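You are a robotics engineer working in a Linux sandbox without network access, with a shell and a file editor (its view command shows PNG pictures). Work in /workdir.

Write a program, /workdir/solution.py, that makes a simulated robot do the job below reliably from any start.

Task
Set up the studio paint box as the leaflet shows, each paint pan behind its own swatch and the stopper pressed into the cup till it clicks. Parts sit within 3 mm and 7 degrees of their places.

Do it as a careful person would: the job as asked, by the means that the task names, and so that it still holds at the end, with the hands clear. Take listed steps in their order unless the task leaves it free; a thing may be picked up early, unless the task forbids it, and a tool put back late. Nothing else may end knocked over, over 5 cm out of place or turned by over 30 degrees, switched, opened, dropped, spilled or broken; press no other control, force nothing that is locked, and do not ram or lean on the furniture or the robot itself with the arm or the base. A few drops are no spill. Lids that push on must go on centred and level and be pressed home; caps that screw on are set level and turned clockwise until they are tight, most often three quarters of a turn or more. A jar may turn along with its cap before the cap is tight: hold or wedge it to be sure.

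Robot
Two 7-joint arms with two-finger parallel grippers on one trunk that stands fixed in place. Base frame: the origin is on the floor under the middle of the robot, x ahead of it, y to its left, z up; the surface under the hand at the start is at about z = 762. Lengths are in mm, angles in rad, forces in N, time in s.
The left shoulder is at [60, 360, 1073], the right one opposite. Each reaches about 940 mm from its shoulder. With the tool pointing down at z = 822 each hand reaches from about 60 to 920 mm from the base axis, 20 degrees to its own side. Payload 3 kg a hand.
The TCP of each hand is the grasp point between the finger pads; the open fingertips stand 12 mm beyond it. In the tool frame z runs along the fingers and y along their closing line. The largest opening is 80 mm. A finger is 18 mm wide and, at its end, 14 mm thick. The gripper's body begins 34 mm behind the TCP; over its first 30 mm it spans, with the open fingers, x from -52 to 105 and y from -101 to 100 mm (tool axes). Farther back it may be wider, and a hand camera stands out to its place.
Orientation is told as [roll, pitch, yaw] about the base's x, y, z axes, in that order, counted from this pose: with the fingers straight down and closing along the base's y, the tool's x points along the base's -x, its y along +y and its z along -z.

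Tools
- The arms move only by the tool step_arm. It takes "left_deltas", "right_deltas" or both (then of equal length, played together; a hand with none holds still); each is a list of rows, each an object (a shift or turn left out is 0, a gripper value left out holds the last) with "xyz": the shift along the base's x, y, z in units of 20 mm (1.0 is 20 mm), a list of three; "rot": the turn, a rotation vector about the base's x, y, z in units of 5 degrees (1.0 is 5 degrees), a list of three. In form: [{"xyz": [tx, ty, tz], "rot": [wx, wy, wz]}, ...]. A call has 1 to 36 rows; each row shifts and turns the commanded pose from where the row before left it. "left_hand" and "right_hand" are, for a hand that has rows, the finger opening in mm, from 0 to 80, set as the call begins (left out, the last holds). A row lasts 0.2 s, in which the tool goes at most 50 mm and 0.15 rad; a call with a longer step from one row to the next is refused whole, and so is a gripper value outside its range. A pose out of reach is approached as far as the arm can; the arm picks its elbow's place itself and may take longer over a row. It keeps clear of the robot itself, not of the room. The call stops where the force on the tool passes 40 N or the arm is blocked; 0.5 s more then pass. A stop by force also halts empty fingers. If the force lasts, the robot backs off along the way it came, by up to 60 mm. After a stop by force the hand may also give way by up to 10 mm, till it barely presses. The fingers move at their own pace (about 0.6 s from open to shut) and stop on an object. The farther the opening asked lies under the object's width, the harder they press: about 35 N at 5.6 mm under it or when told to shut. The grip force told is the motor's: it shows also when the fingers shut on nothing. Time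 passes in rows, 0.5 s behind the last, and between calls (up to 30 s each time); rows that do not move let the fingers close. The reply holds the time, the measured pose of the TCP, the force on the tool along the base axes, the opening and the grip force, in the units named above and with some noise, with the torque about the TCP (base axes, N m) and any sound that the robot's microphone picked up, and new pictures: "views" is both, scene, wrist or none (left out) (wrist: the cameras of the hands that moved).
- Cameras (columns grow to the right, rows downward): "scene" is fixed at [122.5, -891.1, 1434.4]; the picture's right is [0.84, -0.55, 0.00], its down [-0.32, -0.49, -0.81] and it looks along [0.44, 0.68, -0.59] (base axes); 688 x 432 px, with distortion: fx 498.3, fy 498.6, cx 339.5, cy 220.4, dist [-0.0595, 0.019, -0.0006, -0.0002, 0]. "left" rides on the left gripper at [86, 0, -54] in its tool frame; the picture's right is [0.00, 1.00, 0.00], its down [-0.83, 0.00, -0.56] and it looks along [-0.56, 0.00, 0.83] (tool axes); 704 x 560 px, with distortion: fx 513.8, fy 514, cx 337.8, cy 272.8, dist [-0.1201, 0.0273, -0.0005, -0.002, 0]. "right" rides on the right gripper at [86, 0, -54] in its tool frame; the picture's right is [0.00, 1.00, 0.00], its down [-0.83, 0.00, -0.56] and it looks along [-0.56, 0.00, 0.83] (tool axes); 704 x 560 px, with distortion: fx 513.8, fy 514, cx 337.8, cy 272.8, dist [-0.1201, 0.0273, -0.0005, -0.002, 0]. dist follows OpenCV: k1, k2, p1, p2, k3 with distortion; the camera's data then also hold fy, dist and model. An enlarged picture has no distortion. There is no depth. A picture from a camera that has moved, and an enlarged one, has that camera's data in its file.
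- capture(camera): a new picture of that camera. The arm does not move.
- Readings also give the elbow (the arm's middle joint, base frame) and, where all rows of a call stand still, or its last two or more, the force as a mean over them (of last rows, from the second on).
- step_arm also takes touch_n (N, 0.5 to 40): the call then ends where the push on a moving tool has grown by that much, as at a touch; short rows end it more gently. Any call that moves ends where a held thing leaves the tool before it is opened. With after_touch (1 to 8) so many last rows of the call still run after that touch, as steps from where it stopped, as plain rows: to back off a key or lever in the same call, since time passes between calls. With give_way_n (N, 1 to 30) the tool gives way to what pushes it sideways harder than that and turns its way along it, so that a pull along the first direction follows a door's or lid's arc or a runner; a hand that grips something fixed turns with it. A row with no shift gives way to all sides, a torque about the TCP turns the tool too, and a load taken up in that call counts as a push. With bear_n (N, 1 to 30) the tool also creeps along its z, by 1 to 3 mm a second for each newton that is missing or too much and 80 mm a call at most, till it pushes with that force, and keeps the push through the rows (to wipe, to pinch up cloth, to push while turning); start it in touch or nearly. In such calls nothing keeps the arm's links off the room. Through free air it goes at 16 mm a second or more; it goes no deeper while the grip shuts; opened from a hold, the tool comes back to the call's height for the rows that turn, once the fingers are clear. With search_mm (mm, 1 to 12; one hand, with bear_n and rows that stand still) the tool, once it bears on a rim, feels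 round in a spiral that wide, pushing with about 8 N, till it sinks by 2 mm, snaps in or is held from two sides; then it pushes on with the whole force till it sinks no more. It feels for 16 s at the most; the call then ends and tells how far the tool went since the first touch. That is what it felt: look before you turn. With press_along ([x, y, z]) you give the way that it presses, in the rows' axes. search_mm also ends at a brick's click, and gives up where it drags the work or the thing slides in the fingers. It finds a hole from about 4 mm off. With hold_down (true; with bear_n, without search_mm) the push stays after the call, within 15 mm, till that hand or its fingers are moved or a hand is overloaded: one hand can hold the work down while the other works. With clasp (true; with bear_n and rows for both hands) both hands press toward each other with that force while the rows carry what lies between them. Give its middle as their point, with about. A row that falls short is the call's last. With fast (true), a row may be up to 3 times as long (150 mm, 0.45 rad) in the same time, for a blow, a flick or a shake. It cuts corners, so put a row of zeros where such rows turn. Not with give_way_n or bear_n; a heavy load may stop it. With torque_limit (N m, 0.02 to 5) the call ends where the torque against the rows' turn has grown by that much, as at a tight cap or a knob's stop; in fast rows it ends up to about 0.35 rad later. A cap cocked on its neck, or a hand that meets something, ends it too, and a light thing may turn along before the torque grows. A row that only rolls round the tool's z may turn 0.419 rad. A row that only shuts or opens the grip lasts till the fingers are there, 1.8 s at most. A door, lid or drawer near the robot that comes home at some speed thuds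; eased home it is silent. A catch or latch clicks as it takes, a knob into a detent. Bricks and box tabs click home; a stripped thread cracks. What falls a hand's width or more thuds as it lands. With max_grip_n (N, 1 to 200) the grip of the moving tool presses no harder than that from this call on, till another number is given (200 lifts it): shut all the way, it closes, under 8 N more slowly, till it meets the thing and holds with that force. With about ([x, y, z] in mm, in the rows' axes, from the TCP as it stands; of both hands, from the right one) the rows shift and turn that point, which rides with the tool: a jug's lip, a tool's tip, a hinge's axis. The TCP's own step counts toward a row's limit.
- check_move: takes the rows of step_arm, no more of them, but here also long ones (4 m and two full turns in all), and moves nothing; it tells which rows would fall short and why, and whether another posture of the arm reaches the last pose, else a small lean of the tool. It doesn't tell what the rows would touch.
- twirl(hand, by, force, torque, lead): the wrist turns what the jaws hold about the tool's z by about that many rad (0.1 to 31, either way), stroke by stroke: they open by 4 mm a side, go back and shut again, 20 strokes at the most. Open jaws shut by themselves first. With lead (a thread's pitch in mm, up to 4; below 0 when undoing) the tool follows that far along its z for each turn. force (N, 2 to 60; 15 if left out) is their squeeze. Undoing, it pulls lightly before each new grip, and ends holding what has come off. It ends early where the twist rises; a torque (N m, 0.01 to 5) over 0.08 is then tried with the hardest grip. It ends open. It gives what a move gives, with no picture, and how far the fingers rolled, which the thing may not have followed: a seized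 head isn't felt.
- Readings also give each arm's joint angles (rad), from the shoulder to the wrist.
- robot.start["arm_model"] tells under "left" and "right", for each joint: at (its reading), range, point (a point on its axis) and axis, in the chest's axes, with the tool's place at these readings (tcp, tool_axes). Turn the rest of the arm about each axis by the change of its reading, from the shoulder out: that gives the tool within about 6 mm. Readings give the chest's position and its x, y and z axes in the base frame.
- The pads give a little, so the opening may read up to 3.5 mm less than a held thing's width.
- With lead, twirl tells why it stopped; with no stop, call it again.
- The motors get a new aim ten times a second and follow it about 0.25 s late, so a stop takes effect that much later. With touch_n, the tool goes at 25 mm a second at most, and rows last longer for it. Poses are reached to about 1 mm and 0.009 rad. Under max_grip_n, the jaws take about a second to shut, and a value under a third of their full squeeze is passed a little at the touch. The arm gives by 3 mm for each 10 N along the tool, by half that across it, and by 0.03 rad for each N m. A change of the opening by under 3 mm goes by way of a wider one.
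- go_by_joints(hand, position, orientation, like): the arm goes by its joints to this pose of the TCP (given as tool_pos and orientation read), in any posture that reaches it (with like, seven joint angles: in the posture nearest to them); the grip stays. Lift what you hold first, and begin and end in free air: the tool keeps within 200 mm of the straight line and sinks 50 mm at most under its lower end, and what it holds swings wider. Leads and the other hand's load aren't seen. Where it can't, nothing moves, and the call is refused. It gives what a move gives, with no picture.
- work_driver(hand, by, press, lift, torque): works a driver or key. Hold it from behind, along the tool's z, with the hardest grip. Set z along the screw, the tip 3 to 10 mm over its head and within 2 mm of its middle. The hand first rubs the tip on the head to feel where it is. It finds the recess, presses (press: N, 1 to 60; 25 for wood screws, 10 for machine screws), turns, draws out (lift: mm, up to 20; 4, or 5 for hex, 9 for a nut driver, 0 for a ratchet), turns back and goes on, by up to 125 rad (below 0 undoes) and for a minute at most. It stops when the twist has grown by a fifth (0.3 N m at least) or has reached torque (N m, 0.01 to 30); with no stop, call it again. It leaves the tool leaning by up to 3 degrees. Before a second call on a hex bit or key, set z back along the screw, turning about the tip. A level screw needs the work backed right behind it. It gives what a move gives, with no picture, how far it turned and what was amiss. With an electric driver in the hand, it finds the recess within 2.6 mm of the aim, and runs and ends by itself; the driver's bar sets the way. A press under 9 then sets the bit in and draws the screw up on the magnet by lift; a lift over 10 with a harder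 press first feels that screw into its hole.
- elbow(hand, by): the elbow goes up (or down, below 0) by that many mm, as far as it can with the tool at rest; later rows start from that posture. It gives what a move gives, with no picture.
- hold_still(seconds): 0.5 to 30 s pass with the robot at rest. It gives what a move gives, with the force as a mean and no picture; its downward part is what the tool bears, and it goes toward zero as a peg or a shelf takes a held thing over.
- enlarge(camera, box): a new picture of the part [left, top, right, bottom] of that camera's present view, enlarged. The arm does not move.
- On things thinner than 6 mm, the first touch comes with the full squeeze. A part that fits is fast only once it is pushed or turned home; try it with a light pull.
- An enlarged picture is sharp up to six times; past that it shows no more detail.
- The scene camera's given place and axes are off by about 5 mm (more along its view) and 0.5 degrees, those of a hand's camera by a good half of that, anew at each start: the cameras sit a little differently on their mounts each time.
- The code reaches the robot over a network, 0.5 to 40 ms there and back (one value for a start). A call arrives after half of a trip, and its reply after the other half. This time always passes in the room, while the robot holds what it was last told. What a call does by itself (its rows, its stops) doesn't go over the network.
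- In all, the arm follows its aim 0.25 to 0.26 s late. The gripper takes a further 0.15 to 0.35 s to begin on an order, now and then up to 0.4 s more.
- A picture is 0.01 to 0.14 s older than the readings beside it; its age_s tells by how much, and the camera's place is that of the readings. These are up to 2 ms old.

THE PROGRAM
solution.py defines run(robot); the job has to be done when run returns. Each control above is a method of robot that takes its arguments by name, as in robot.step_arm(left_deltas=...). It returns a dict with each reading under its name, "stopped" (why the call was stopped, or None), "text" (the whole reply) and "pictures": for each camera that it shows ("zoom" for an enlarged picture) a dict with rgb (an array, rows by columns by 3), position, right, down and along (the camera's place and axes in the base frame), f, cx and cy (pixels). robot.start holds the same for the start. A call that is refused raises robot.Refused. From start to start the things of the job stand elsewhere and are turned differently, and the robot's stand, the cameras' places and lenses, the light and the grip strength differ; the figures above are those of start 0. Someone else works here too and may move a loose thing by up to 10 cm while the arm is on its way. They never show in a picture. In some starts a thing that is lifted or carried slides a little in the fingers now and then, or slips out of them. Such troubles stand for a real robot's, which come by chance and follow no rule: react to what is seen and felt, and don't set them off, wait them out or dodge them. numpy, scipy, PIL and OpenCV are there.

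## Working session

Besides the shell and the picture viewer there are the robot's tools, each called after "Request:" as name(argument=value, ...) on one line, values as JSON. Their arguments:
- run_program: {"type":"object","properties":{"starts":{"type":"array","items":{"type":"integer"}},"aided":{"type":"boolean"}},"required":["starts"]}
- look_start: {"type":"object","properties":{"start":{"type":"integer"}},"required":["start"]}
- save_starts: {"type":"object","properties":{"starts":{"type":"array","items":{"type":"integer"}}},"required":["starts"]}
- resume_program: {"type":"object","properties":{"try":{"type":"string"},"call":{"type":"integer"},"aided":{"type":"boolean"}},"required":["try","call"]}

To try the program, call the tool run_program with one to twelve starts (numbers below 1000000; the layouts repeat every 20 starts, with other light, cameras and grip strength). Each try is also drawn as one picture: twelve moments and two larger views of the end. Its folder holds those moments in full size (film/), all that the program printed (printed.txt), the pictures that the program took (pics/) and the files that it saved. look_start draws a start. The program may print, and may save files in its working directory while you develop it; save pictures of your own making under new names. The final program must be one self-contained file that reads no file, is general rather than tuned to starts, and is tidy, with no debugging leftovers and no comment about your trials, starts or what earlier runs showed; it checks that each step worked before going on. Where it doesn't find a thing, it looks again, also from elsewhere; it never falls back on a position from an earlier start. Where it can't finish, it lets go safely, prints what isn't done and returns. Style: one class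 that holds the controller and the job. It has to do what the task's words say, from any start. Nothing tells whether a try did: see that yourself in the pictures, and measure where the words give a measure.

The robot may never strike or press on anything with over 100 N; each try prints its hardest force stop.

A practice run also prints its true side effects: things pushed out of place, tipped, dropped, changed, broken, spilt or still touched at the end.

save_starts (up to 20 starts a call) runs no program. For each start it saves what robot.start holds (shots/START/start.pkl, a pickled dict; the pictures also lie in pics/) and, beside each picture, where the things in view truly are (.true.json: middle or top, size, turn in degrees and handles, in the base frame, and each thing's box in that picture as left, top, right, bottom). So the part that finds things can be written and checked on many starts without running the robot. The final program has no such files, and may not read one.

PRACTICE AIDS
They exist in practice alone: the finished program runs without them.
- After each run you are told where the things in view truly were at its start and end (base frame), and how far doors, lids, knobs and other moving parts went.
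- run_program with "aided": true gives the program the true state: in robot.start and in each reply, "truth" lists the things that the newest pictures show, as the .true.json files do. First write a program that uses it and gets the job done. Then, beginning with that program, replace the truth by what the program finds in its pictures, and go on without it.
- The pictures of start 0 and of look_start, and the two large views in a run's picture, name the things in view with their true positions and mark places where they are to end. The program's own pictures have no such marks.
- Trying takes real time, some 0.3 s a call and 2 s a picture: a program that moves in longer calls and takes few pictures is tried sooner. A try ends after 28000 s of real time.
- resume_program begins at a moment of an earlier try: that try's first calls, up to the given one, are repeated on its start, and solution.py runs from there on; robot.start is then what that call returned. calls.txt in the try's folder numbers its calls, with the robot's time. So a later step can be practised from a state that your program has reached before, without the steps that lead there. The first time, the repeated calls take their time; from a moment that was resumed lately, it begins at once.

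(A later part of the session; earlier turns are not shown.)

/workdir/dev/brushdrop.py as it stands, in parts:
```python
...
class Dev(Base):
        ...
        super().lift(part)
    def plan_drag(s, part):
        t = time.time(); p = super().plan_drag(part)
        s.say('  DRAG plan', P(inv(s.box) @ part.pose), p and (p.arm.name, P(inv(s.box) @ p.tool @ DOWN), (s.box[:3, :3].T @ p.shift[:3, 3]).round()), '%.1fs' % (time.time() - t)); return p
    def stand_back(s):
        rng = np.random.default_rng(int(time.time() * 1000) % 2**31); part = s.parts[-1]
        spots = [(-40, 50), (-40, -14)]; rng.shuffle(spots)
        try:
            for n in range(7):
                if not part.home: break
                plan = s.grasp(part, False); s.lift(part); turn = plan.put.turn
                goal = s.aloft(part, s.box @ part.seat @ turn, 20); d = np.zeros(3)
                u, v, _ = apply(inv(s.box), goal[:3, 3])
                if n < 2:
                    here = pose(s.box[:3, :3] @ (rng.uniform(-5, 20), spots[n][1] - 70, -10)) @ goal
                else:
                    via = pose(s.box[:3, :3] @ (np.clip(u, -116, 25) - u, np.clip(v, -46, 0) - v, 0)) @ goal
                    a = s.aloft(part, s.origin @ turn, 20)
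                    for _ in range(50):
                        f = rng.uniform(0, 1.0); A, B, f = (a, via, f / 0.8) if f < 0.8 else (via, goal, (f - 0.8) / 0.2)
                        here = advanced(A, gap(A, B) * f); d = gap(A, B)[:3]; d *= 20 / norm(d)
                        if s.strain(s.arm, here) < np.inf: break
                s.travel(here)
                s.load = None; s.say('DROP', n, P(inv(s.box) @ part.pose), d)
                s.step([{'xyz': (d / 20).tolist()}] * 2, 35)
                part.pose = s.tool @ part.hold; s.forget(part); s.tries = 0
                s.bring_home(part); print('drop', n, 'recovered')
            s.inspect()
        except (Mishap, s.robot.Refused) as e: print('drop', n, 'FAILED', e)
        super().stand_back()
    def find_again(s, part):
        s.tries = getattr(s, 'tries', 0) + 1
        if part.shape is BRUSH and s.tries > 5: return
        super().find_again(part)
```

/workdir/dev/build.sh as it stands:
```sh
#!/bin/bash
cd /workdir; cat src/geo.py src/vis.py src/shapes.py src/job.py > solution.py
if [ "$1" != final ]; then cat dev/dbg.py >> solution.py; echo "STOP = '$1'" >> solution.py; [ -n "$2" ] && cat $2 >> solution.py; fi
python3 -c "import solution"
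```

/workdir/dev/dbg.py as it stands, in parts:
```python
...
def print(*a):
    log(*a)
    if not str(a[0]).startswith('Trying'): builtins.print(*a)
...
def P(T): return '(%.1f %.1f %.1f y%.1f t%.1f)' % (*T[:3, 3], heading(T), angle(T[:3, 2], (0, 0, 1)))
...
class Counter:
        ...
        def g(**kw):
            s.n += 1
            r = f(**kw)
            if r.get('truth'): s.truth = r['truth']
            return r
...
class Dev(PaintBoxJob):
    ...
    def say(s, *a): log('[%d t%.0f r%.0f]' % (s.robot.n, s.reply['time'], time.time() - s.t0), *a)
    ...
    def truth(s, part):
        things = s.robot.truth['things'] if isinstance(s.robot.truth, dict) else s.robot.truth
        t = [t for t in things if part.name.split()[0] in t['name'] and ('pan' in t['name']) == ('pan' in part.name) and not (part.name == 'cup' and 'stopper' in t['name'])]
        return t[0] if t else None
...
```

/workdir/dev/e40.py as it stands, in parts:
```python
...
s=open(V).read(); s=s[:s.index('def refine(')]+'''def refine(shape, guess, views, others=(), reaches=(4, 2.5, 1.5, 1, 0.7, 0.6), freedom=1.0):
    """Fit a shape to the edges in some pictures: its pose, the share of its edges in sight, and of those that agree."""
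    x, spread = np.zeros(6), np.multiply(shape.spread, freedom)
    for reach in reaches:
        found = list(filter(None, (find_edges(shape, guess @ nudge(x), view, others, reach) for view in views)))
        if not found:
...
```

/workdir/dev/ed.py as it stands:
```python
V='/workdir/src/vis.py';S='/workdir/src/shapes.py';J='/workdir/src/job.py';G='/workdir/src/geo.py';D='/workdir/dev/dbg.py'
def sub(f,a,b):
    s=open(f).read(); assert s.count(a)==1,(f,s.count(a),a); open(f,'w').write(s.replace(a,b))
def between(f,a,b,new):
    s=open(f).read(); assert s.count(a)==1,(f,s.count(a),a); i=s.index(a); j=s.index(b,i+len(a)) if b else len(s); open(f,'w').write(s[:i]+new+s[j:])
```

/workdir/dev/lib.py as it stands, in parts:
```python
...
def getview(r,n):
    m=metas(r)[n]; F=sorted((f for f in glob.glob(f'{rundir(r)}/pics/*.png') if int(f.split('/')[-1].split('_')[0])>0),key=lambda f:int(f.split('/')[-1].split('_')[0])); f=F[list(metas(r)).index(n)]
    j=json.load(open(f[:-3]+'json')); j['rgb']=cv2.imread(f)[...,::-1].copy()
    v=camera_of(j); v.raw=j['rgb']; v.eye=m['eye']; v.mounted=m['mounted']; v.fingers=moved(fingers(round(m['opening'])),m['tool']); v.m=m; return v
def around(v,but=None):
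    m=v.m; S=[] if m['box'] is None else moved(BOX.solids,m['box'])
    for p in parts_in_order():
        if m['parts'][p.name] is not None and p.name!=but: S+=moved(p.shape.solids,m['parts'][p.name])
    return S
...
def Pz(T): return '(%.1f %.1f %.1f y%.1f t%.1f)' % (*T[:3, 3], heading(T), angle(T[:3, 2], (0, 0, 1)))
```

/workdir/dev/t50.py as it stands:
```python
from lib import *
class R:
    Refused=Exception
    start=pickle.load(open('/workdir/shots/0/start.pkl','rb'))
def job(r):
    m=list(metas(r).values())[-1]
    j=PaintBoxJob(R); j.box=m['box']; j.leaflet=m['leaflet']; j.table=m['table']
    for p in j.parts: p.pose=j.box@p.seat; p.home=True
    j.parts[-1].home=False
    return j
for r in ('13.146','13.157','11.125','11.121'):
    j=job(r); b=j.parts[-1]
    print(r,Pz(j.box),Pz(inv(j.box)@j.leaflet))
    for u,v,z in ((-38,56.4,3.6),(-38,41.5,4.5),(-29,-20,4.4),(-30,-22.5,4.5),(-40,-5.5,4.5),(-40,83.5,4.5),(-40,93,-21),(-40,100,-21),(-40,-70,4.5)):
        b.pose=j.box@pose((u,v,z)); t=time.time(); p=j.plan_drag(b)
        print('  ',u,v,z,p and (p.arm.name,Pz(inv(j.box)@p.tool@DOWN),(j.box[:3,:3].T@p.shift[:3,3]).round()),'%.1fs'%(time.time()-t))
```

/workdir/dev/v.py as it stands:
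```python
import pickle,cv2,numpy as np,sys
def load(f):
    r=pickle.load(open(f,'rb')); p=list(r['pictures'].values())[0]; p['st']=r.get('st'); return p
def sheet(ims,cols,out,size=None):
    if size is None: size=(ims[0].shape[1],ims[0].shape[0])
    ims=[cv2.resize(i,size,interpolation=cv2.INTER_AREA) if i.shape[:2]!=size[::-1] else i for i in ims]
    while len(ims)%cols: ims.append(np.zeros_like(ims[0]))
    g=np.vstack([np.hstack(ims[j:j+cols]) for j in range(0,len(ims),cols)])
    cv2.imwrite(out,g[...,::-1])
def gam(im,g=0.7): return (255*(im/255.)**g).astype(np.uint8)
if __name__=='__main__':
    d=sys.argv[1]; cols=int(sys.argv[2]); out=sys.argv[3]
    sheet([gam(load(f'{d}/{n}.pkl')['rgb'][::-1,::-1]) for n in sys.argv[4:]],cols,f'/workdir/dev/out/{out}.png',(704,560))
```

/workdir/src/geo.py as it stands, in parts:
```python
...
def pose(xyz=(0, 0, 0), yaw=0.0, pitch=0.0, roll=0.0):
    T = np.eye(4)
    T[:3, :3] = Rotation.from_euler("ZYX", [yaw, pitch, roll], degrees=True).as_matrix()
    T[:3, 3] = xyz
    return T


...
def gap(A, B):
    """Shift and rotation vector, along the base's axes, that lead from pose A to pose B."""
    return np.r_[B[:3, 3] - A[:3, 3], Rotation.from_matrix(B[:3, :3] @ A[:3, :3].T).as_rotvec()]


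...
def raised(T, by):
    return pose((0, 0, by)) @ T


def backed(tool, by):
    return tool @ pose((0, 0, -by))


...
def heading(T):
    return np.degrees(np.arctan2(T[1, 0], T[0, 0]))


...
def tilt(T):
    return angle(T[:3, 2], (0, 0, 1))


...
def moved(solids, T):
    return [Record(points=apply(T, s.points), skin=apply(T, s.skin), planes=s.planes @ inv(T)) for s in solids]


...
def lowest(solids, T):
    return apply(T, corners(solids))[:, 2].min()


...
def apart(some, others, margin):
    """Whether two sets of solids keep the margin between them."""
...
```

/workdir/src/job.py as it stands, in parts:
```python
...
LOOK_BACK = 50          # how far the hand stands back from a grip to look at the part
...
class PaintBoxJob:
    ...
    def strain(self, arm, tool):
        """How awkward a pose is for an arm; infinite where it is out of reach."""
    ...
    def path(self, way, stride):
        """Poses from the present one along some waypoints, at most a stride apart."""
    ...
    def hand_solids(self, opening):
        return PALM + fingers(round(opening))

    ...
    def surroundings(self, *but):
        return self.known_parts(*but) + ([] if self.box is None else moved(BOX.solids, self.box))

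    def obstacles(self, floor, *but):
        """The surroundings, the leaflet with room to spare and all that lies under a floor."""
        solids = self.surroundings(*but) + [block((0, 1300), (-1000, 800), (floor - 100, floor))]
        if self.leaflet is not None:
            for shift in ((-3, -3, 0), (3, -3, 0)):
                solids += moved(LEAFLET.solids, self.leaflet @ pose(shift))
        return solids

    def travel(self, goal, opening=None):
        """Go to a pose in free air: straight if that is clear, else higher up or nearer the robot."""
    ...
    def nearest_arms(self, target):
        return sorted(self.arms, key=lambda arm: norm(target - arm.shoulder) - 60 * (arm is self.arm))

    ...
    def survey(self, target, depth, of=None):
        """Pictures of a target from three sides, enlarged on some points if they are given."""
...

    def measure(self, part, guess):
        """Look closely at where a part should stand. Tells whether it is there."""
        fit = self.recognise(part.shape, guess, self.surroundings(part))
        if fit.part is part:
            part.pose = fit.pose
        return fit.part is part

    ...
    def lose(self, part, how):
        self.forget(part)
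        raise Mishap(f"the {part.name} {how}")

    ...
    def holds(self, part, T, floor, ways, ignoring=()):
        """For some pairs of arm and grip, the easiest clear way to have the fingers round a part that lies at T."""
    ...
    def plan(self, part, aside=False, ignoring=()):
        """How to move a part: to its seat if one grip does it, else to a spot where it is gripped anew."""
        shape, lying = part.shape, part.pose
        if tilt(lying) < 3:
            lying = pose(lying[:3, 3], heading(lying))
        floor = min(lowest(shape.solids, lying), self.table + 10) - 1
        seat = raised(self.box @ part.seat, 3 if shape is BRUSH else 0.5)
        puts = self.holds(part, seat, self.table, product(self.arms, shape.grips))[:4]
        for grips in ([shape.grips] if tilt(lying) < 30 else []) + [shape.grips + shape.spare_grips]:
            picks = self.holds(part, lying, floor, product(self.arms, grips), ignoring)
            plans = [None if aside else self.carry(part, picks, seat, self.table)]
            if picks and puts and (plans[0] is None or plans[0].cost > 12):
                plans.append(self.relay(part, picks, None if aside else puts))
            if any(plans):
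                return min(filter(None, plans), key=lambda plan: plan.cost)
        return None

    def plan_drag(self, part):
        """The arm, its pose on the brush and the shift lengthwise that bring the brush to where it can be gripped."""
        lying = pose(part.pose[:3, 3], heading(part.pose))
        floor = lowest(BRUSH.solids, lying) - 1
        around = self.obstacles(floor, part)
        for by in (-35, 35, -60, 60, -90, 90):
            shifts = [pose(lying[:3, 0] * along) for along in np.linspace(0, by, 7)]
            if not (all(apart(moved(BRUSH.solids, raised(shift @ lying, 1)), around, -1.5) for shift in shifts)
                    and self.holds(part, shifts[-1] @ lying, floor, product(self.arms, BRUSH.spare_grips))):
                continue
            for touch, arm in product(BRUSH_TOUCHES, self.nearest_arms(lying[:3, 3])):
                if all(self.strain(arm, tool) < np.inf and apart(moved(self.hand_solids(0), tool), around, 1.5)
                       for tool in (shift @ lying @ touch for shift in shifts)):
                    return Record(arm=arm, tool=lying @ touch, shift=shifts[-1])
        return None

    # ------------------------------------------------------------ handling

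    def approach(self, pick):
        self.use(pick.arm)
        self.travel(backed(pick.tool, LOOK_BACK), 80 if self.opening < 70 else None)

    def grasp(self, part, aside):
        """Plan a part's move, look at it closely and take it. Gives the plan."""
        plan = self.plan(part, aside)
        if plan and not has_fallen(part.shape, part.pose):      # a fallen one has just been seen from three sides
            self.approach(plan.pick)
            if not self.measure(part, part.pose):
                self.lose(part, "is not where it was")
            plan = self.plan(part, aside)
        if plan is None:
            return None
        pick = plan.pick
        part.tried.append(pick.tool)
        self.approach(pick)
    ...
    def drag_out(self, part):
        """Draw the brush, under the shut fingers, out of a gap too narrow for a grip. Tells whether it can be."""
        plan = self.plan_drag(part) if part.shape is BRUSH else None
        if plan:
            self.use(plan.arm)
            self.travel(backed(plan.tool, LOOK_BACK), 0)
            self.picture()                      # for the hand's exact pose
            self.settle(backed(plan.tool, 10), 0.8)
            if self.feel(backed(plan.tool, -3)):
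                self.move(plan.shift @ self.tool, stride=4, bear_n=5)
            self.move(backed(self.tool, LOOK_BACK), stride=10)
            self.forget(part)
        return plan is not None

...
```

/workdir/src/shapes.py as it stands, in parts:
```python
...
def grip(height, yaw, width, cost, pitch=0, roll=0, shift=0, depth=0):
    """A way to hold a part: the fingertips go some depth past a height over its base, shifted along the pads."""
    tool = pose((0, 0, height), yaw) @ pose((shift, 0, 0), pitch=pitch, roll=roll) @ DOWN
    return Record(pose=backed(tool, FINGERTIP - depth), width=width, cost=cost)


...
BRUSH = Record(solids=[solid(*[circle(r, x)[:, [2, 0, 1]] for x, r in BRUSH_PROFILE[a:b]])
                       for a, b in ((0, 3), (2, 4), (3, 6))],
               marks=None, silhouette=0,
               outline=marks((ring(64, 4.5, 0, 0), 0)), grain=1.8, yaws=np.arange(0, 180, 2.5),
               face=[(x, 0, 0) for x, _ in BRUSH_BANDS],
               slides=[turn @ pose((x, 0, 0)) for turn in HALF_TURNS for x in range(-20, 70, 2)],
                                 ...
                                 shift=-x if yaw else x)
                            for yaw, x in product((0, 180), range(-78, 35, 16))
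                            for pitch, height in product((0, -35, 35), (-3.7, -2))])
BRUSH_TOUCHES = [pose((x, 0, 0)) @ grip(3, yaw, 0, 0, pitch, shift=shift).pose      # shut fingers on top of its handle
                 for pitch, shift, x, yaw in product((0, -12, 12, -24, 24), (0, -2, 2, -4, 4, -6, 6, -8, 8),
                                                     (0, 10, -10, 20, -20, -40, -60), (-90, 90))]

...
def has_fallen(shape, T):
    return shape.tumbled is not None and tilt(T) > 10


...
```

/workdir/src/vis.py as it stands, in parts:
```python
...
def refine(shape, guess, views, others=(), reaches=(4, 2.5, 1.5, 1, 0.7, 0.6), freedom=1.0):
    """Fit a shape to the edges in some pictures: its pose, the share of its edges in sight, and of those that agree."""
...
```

View /workdir/dev/out/a.png

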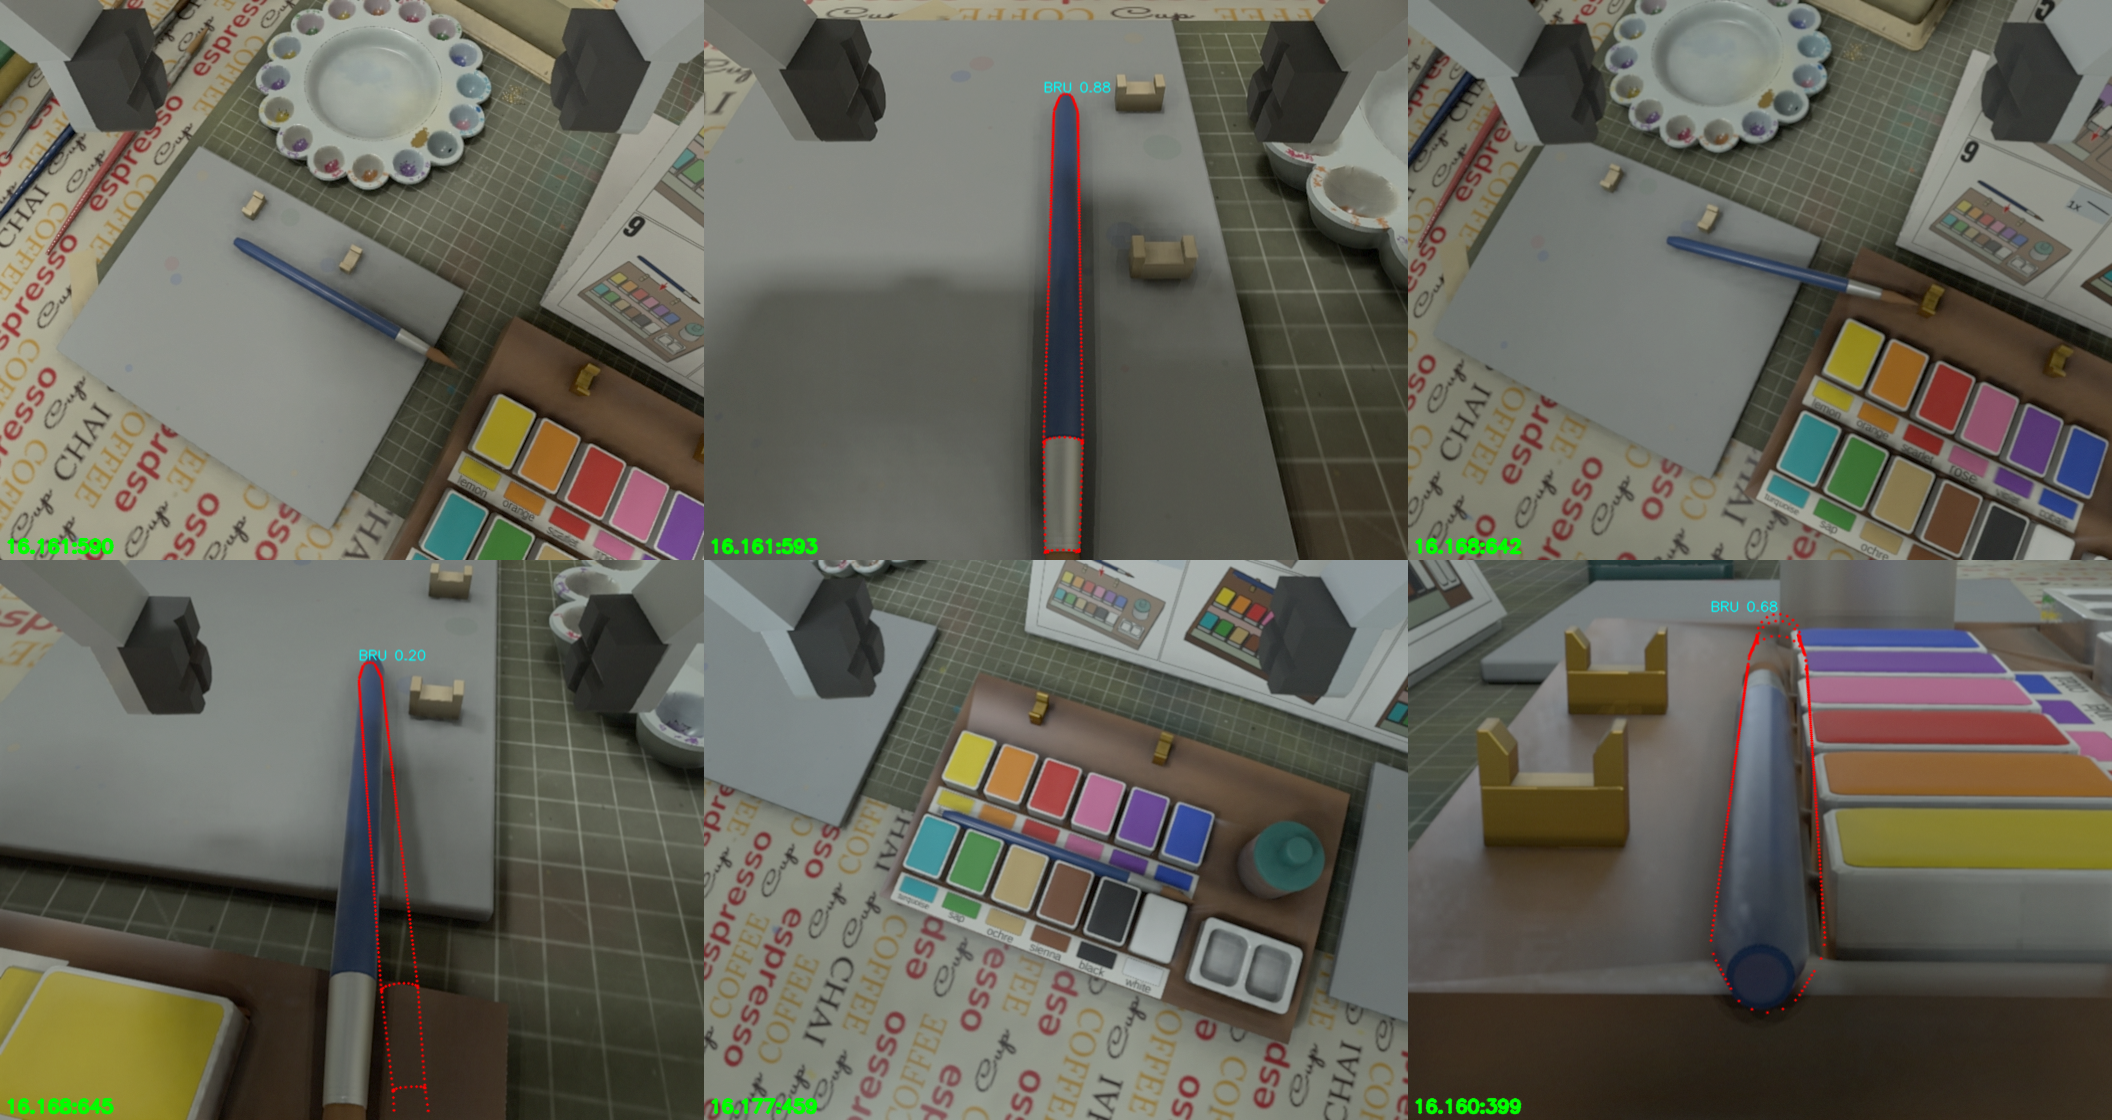

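```bash
cd /workdir/dev && cat > t51.py <<'E'
from lib import *
for r,ns,true in (('16.168',(643,645,657),(720,-59,785)),('16.168',(643,651),(720,-59,785)),('16.177',(460,475,484),(607,-165,789)),('16.177',(465,480,486),(607,-165,789)),('16.160',(396,399),(559,-124,789)),('16.161',(591,602,593),(657,-3,775))):
    V=[getview(r,n) for n in ns]
    l=max(V[0].m['log'],key=lambda l:l[3]); G0=l[2]; oth=around(V[0],'brush')
    for name,G in (('true guess',G0),('off',raised(G0,10)@pose((6,5,0),2))):
      for reaches in ((4,2.5,1.5,1,.7,.6),(8,5,3,1.5,1,.6)):
        t=time.time()
        fits=[refine(BRUSH,G@pose((0,y,z),pitch=p),V,oth,reaches) for y,z,p in product((0,-7,7),(0,-10,10,20),(0,-7,7))]
        f=max(fits,key=lambda f:f.score)
        print(r,name,len(reaches),reaches[0],Pz(G),Pz(f.pose),'%.2f'%f.score,sum(g.score>f.score-.03 for g in fits),true,'%.1fs'%(time.time()-t))
E
python t51.py
```

```text
16.168 true guess 6 4 (725.7 -57.2 768.8 y-81.0 t0.0) (721.0 -58.5 785.0 y-83.2 t8.1) 0.81 4 (720, -59, 785) 7.8s
16.168 true guess 6 8 (725.7 -57.2 768.8 y-81.0 t0.0) (721.0 -58.5 785.0 y-83.2 t8.1) 0.81 13 (720, -59, 785) 9.0s
16.168 off 6 4 (731.6 -62.3 778.8 y-79.0 t0.0) (721.0 -58.4 785.0 y-83.2 t8.1) 0.81 1 (720, -59, 785) 10.5s
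16.168 off 6 8 (731.6 -62.3 778.8 y-79.0 t0.0) (721.0 -58.5 785.1 y-83.2 t8.1) 0.81 9 (720, -59, 785) 10.9s
16.168 true guess 6 4 (725.7 -57.2 768.8 y-81.0 t0.0) (721.0 -58.2 785.0 y-83.2 t8.0) 0.86 4 (720, -59, 785) 6.1s
16.168 true guess 6 8 (725.7 -57.2 768.8 y-81.0 t0.0) (721.0 -58.2 785.0 y-83.2 t8.0) 0.87 11 (720, -59, 785) 5.9s
16.168 off 6 4 (731.6 -62.3 778.8 y-79.0 t0.0) (721.0 -58.2 785.0 y-83.2 t8.1) 0.86 3 (720, -59, 785) 5.5s
16.168 off 6 8 (731.6 -62.3 778.8 y-79.0 t0.0) (721.0 -58.2 785.1 y-83.2 t8.0) 0.87 8 (720, -59, 785) 6.6s
16.177 true guess 6 4 (606.3 -165.4 789.6 y-91.2 t1.0) (608.5 -165.6 781.4 y-89.2 t6.1) 0.83 1 (607, -165, 789) 9.5s
16.177 true guess 6 8 (606.3 -165.4 789.6 y-91.2 t1.0) (608.5 -165.6 781.5 y-89.1 t6.1) 0.82 1 (607, -165, 789) 11.3s
16.177 off 6 4 (611.2 -171.5 799.7 y-89.2 t1.0) (618.0 -174.0 791.4 y-90.0 t2.6) 0.74 1 (607, -165, 789) 13.0s
16.177 off 6 8 (611.2 -171.5 799.7 y-89.2 t1.0) (606.5 -165.5 788.7 y-90.9 t0.2) 0.72 6 (607, -165, 789) 13.3s
16.177 true guess 6 4 (606.1 -165.4 791.2 y-90.6 t1.4) (606.2 -167.7 799.7 y-90.7 t5.0) 0.74 7 (607, -165, 789) 9.8s
16.177 true guess 6 8 (606.1 -165.4 791.2 y-90.6 t1.4) (606.2 -165.9 798.6 y-90.6 t6.5) 0.75 8 (607, -165, 789) 7.9s
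16.177 off 6 4 (611.0 -171.4 801.1 y-88.6 t1.4) (606.1 -166.3 792.6 y-90.6 t2.5) 0.71 3 (607, -165, 789) 11.2s
16.177 off 6 8 (611.0 -171.4 801.1 y-88.6 t1.4) (606.2 -166.2 801.0 y-90.6 t4.8) 0.77 4 (607, -165, 789) 12.6s
16.160 true guess 6 4 (560.4 -123.7 790.9 y-87.5 t1.1) (560.4 -123.7 790.6 y-87.3 t0.2) 0.83 2 (559, -124, 789) 6.8s
16.160 true guess 6 8 (560.4 -123.7 790.9 y-87.5 t1.1) (559.4 -123.6 794.8 y-88.2 t3.7) 0.73 1 (559, -124, 789) 7.7s
16.160 off 6 4 (565.6 -129.5 801.0 y-85.5 t1.1) (559.3 -123.9 795.2 y-88.1 t3.4) 0.74 1 (559, -124, 789) 7.2s
16.160 off 6 8 (565.6 -129.5 801.0 y-85.5 t1.1) (559.0 -123.6 796.0 y-87.8 t2.5) 0.69 1 (559, -124, 789) 8.9s
16.161 true guess 6 4 (657.3 -2.8 773.9 y-90.0 t0.7) (657.2 -2.7 774.3 y-89.9 t0.5) 0.94 12 (657, -3, 775) 9.2s
16.161 true guess 6 8 (657.3 -2.8 773.9 y-90.0 t0.7) (657.2 -2.7 774.3 y-89.9 t0.5) 0.94 12 (657, -3, 775) 10.7s
16.161 off 6 4 (662.3 -8.8 784.0 y-88.0 t0.7) (657.2 -2.7 774.3 y-89.9 t0.5) 0.94 10 (657, -3, 775) 9.4s
16.161 off 6 8 (662.3 -8.8 784.0 y-88.0 t0.7) (657.2 -2.7 774.3 y-89.9 t0.5) 0.94 18 (657, -3, 775) 9.4s
```

```bash
cd /workdir/dev && cat > e51.py <<'E'
from ed import *
sub(S, "range(-78, 35, 16))", "range(-70, 35, 16))")
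sub(S, "(0, 10, -10, 20, -20, -40, -60), (-90, 90))]", "(25, 10, -5, -20), (-90, 90))]")
sub(S, "grip(3, yaw, 0, 0, pitch, shift=shift).pose      # shut fingers on top of its handle", "grip(3, yaw, 0, 0, pitch, shift=shift).pose      # fingertips on top of its handle")
between(J, "    def plan_drag(self, part):", "    # ------------------------------------------------------------ handling", '''    def plan_drag(self, part):
        """The arm, its pose on the brush and the stroke that draw the brush lengthwise to where it can be gripped."""
        lying = pose(part.pose[:3, 3], heading(part.pose))
        floor = lowest(BRUSH.solids, lying) - 1
        around = self.obstacles(floor, part)
        for by in (-50, 50, -80, 80, -110, 110):
            way = [lying @ pose((along, 0, 0)) for along in np.linspace(0, by, 7)]
            if not (all(apart(moved(BRUSH.solids, raised(T, 1)), around, -1.5) for T in way)
                    and self.holds(part, way[-1], floor, product(self.arms, BRUSH.spare_grips))):
                continue
            for touch, arm in product(BRUSH_TOUCHES, self.nearest_arms(lying[:3, 3])):
                tools = [lying @ pose((np.sign(by) * along, 0, 0)) @ touch for along in np.linspace(-40, 40, 7)]
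                if all(self.strain(arm, tool) < np.inf and apart(moved(self.hand_solids(5), tool), around, 1.5)
                       for tool in tools):
                    return Record(arm=arm, tool=tools[0], stroke=pose(gap(tools[0], tools[-1])[:3]))
        return None

''')
sub(S, "(25, 10, -5, -20), (-90, 90))]", "(-15, 0, -30), (-90, 90))]")
sub(J, "self.travel(backed(plan.tool, LOOK_BACK), 0)", "self.travel(backed(plan.tool, LOOK_BACK), 5)")
sub(J, "plan.shift @ self.tool, stride=4", "plan.stroke @ self.tool, stride=5")
sub(J, "Draw the brush, under the shut fingers, out of", "Draw the brush, under the fingertips, out of")
sub(J, "([shape.grips] if tilt(lying) < 30 else [])", "([shape.grips] if usual else [])")
sub(J, '''        for grips in ([shape.grips] if usual''', '''        usual = tilt(lying) < 30 and len(part.tried) < 2
        for grips in ([shape.grips] if usual''')
sub(J, '''    def measure(self, part, guess):
''', '''    def measure_strayed(self, part):
        """Look from three sides at a brush that has strayed, for it may lean on something."""
        views, others = self.survey(part.pose[:3, 3], 260), self.surroundings(part)
        guesses = [part.pose @ pose((0, 0, z), pitch=pitch) for z, pitch in product((0, -7, 7, 14), (0, -7, 7))]
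        fits = [refine(BRUSH, guess, views, others, reaches) for guess in guesses
                for reaches in ((8, 5, 3, 1.5, 1, 0.6), (3, 1.5, 1, 0.6))]
        fits = [fit for fit in fits if fit.score > 0.5 and apart(moved(BRUSH.solids, fit.pose), others, -2.5)]
        if not fits:
            self.lose(part, "is not where it was")
        part.pose = max(fits, key=lambda fit: fit.score - tilt(fit.pose) / 100).pose

    def measure(self, part, guess):
''')
sub(J, '''        plan = self.plan(part, aside)
        if plan and not has_fallen(part.shape, part.pose):      # a fallen one has just been seen from three sides
''', '''        strayed = part.shape is BRUSH and part.last_seen is not None
        if strayed:
            self.measure_strayed(part)
        plan = self.plan(part, aside)
        if plan and not (strayed or has_fallen(part.shape, part.pose)):     # those have been seen from three sides
''')
E
python e51.py && sed -i 's/p\.shift/p.stroke/' t50.py brushdrop.py && python t50.py && python - <<'E'
import sys; sys.path.insert(0,'/workdir/dev')
from ed import *
B='/workdir/dev/brushdrop.py'
sub(B,"    def plan_drag(s, part):","""    def measure_strayed(s, part):
        g = part.pose; t = time.time()
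        try: super().measure_strayed(part)
        finally:
            tr = s.truth(part); s.last.meta['strayed'] = (g, part.pose, tr)
            s.say('  STRAYED', P(g), part.pose is not None and P(part.pose), 'top %.2f' % max([l[3] for l in s.last.log], default=0), tr and (tr['centre'], tr.get('tilt')), '%.0fs' % (time.time() - t))
    def plan_drag(s, part):""")
sub(B,"spots = [(-40, 50), (-40, -14)]; rng.shuffle(spots)","spots = [(-40, rng.uniform(43, 55)), (-40, rng.uniform(-22, -6))]; rng.shuffle(spots)")
sub(B,"if n < 2:","if n in (1, 4):")
sub(B,"spots[n][1]","spots[n // 4][1]")
sub(B,"s.tries > 5","s.tries > 8")
E
cd .. && bash dev/build.sh none dev/brushdrop.py; rm -f log.txt
```

```text
13.146 (567.1 -190.2 785.7 y-90.1 t0.1) (90.6 104.1 -28.5 y-1.2 t0.2)
   -38 56.4 3.6 ('right', '(-13.0 48.4 18.3 y90.0 t0.1)', array([-80.,   0.,  -0.])) 1.3s
   -38 41.5 4.5 ('right', '(-13.0 49.5 19.2 y90.0 t0.1)', array([-80.,   0.,  -0.])) 1.1s
   -29 -20 4.4 ('right', '(-4.0 -16.0 19.1 y-90.0 t0.1)', array([-80.,   0.,  -0.])) 1.1s
   -30 -22.5 4.5 ('right', '(-5.0 -14.5 19.2 y-90.0 t0.1)', array([-80.,   0.,  -0.])) 1.2s
   -40 -5.5 4.5 ('right', '(-15.0 -13.5 19.2 y90.0 t0.1)', array([-80.,   0.,  -0.])) 1.1s
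   -40 83.5 4.5 ('right', '(-15.0 91.5 19.2 y90.0 t0.1)', array([-80.,   0.,  -0.])) 1.0s
   -40 93 -21 None 8.2s
   -40 100 -21 None 6.0s
   -40 -70 4.5 ('right', '(-15.0 -76.0 19.2 y90.0 t0.1)', array([-80.,   0.,  -0.])) 1.4s
13.157 (628.9 -196.6 784.2 y-90.0 t1.1) (87.6 138.6 -26.2 y-0.0 t1.1)
   -38 56.4 3.6 ('right', '(-13.0 48.7 18.5 y90.0 t1.1)', array([-80.,  -0.,  -0.])) 1.2s
   -38 41.5 4.5 ('right', '(-13.0 49.8 19.1 y-90.0 t1.1)', array([-80.,  -0.,  -0.])) 1.2s
   -29 -20 4.4 ('right', '(-4.0 -15.7 19.0 y-90.0 t1.1)', array([-80.,  -0.,  -0.])) 1.2s
   -30 -22.5 4.5 ('right', '(-5.0 -14.2 19.1 y-90.0 t1.1)', array([-80.,  -0.,  -0.])) 1.3s
   -40 -5.5 4.5 ('right', '(-15.0 -13.2 19.4 y90.0 t1.1)', array([-80.,  -0.,  -0.])) 1.2s
   -40 83.5 4.5 ('right', '(-15.0 91.8 19.1 y90.0 t1.1)', array([-80.,  -0.,  -0.])) 1.0s
   -40 93 -21 ('right', '(-15.0 99.3 -6.4 y90.0 t1.1)', array([-80.,  -0.,  -0.])) 1.0s
   -40 100 -21 ('right', '(-15.0 100.3 -6.3 y90.0 t1.1)', array([-80.,  -0.,  -0.])) 0.8s
   -40 -70 4.5 ('right', '(-15.0 -75.7 19.3 y90.0 t1.1)', array([-80.,  -0.,  -0.])) 1.4s
11.125 (751.0 -186.5 785.9 y-91.3 t0.1) (93.1 120.8 -24.5 y1.2 t0.2)
   -38 56.4 3.6 ('right', '(-93.0 48.4 18.4 y90.0 t0.1)', array([80., -0., -0.])) 2.8s
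   -38 41.5 4.5 ('right', '(-13.0 49.5 19.1 y-90.0 t0.1)', array([-80.,   0.,   0.])) 0.6s
   -29 -20 4.4 ('right', '(-4.0 -16.0 19.1 y-90.0 t0.1)', array([-80.,   0.,   0.])) 0.8s
   -30 -22.5 4.5 ('right', '(-5.0 -14.5 19.1 y-90.0 t0.1)', array([-80.,   0.,   0.])) 0.9s
   -40 -5.5 4.5 ('right', '(-15.0 -13.5 19.2 y90.0 t0.1)', array([-80.,   0.,   0.])) 0.8s
   -40 83.5 4.5 None 2.0s
   -40 93 -21 None 1.8s
   -40 100 -21 None 1.4s
   -40 -70 4.5 ('right', '(-15.0 -76.0 19.2 y90.0 t0.1)', array([-80.,   0.,   0.])) 1.1s
11.121 (619.1 -246.1 785.9 y-89.4 t0.2) (82.5 104.2 -22.6 y-1.8 t0.5)
   -38 56.4 3.6 ('right', '(-13.0 48.4 18.3 y90.0 t0.2)', array([-80.,   0.,  -0.])) 1.1s
   -38 41.5 4.5 ('right', '(-13.0 49.5 19.3 y90.0 t0.2)', array([-80.,   0.,  -0.])) 1.1s
   -29 -20 4.4 ('right', '(-4.0 -16.0 19.2 y-90.0 t0.2)', array([-80.,   0.,  -0.])) 1.2s
   -30 -22.5 4.5 ('right', '(-5.0 -14.5 19.3 y-90.0 t0.2)', array([-80.,   0.,  -0.])) 1.2s
   -40 -5.5 4.5 ('right', '(-15.0 -13.5 19.2 y90.0 t0.2)', array([-80.,   0.,  -0.])) 1.3s
   -40 83.5 4.5 ('right', '(-15.0 91.5 19.3 y90.0 t0.2)', array([-80.,   0.,  -0.])) 1.1s
   -40 93 -21 None 9.5s
   -40 100 -21 None 6.2s
   -40 -70 4.5 ('right', '(-15.0 -76.0 19.3 y90.0 t0.2)', array([-80.,   0.,  -0.])) 1.4s
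```

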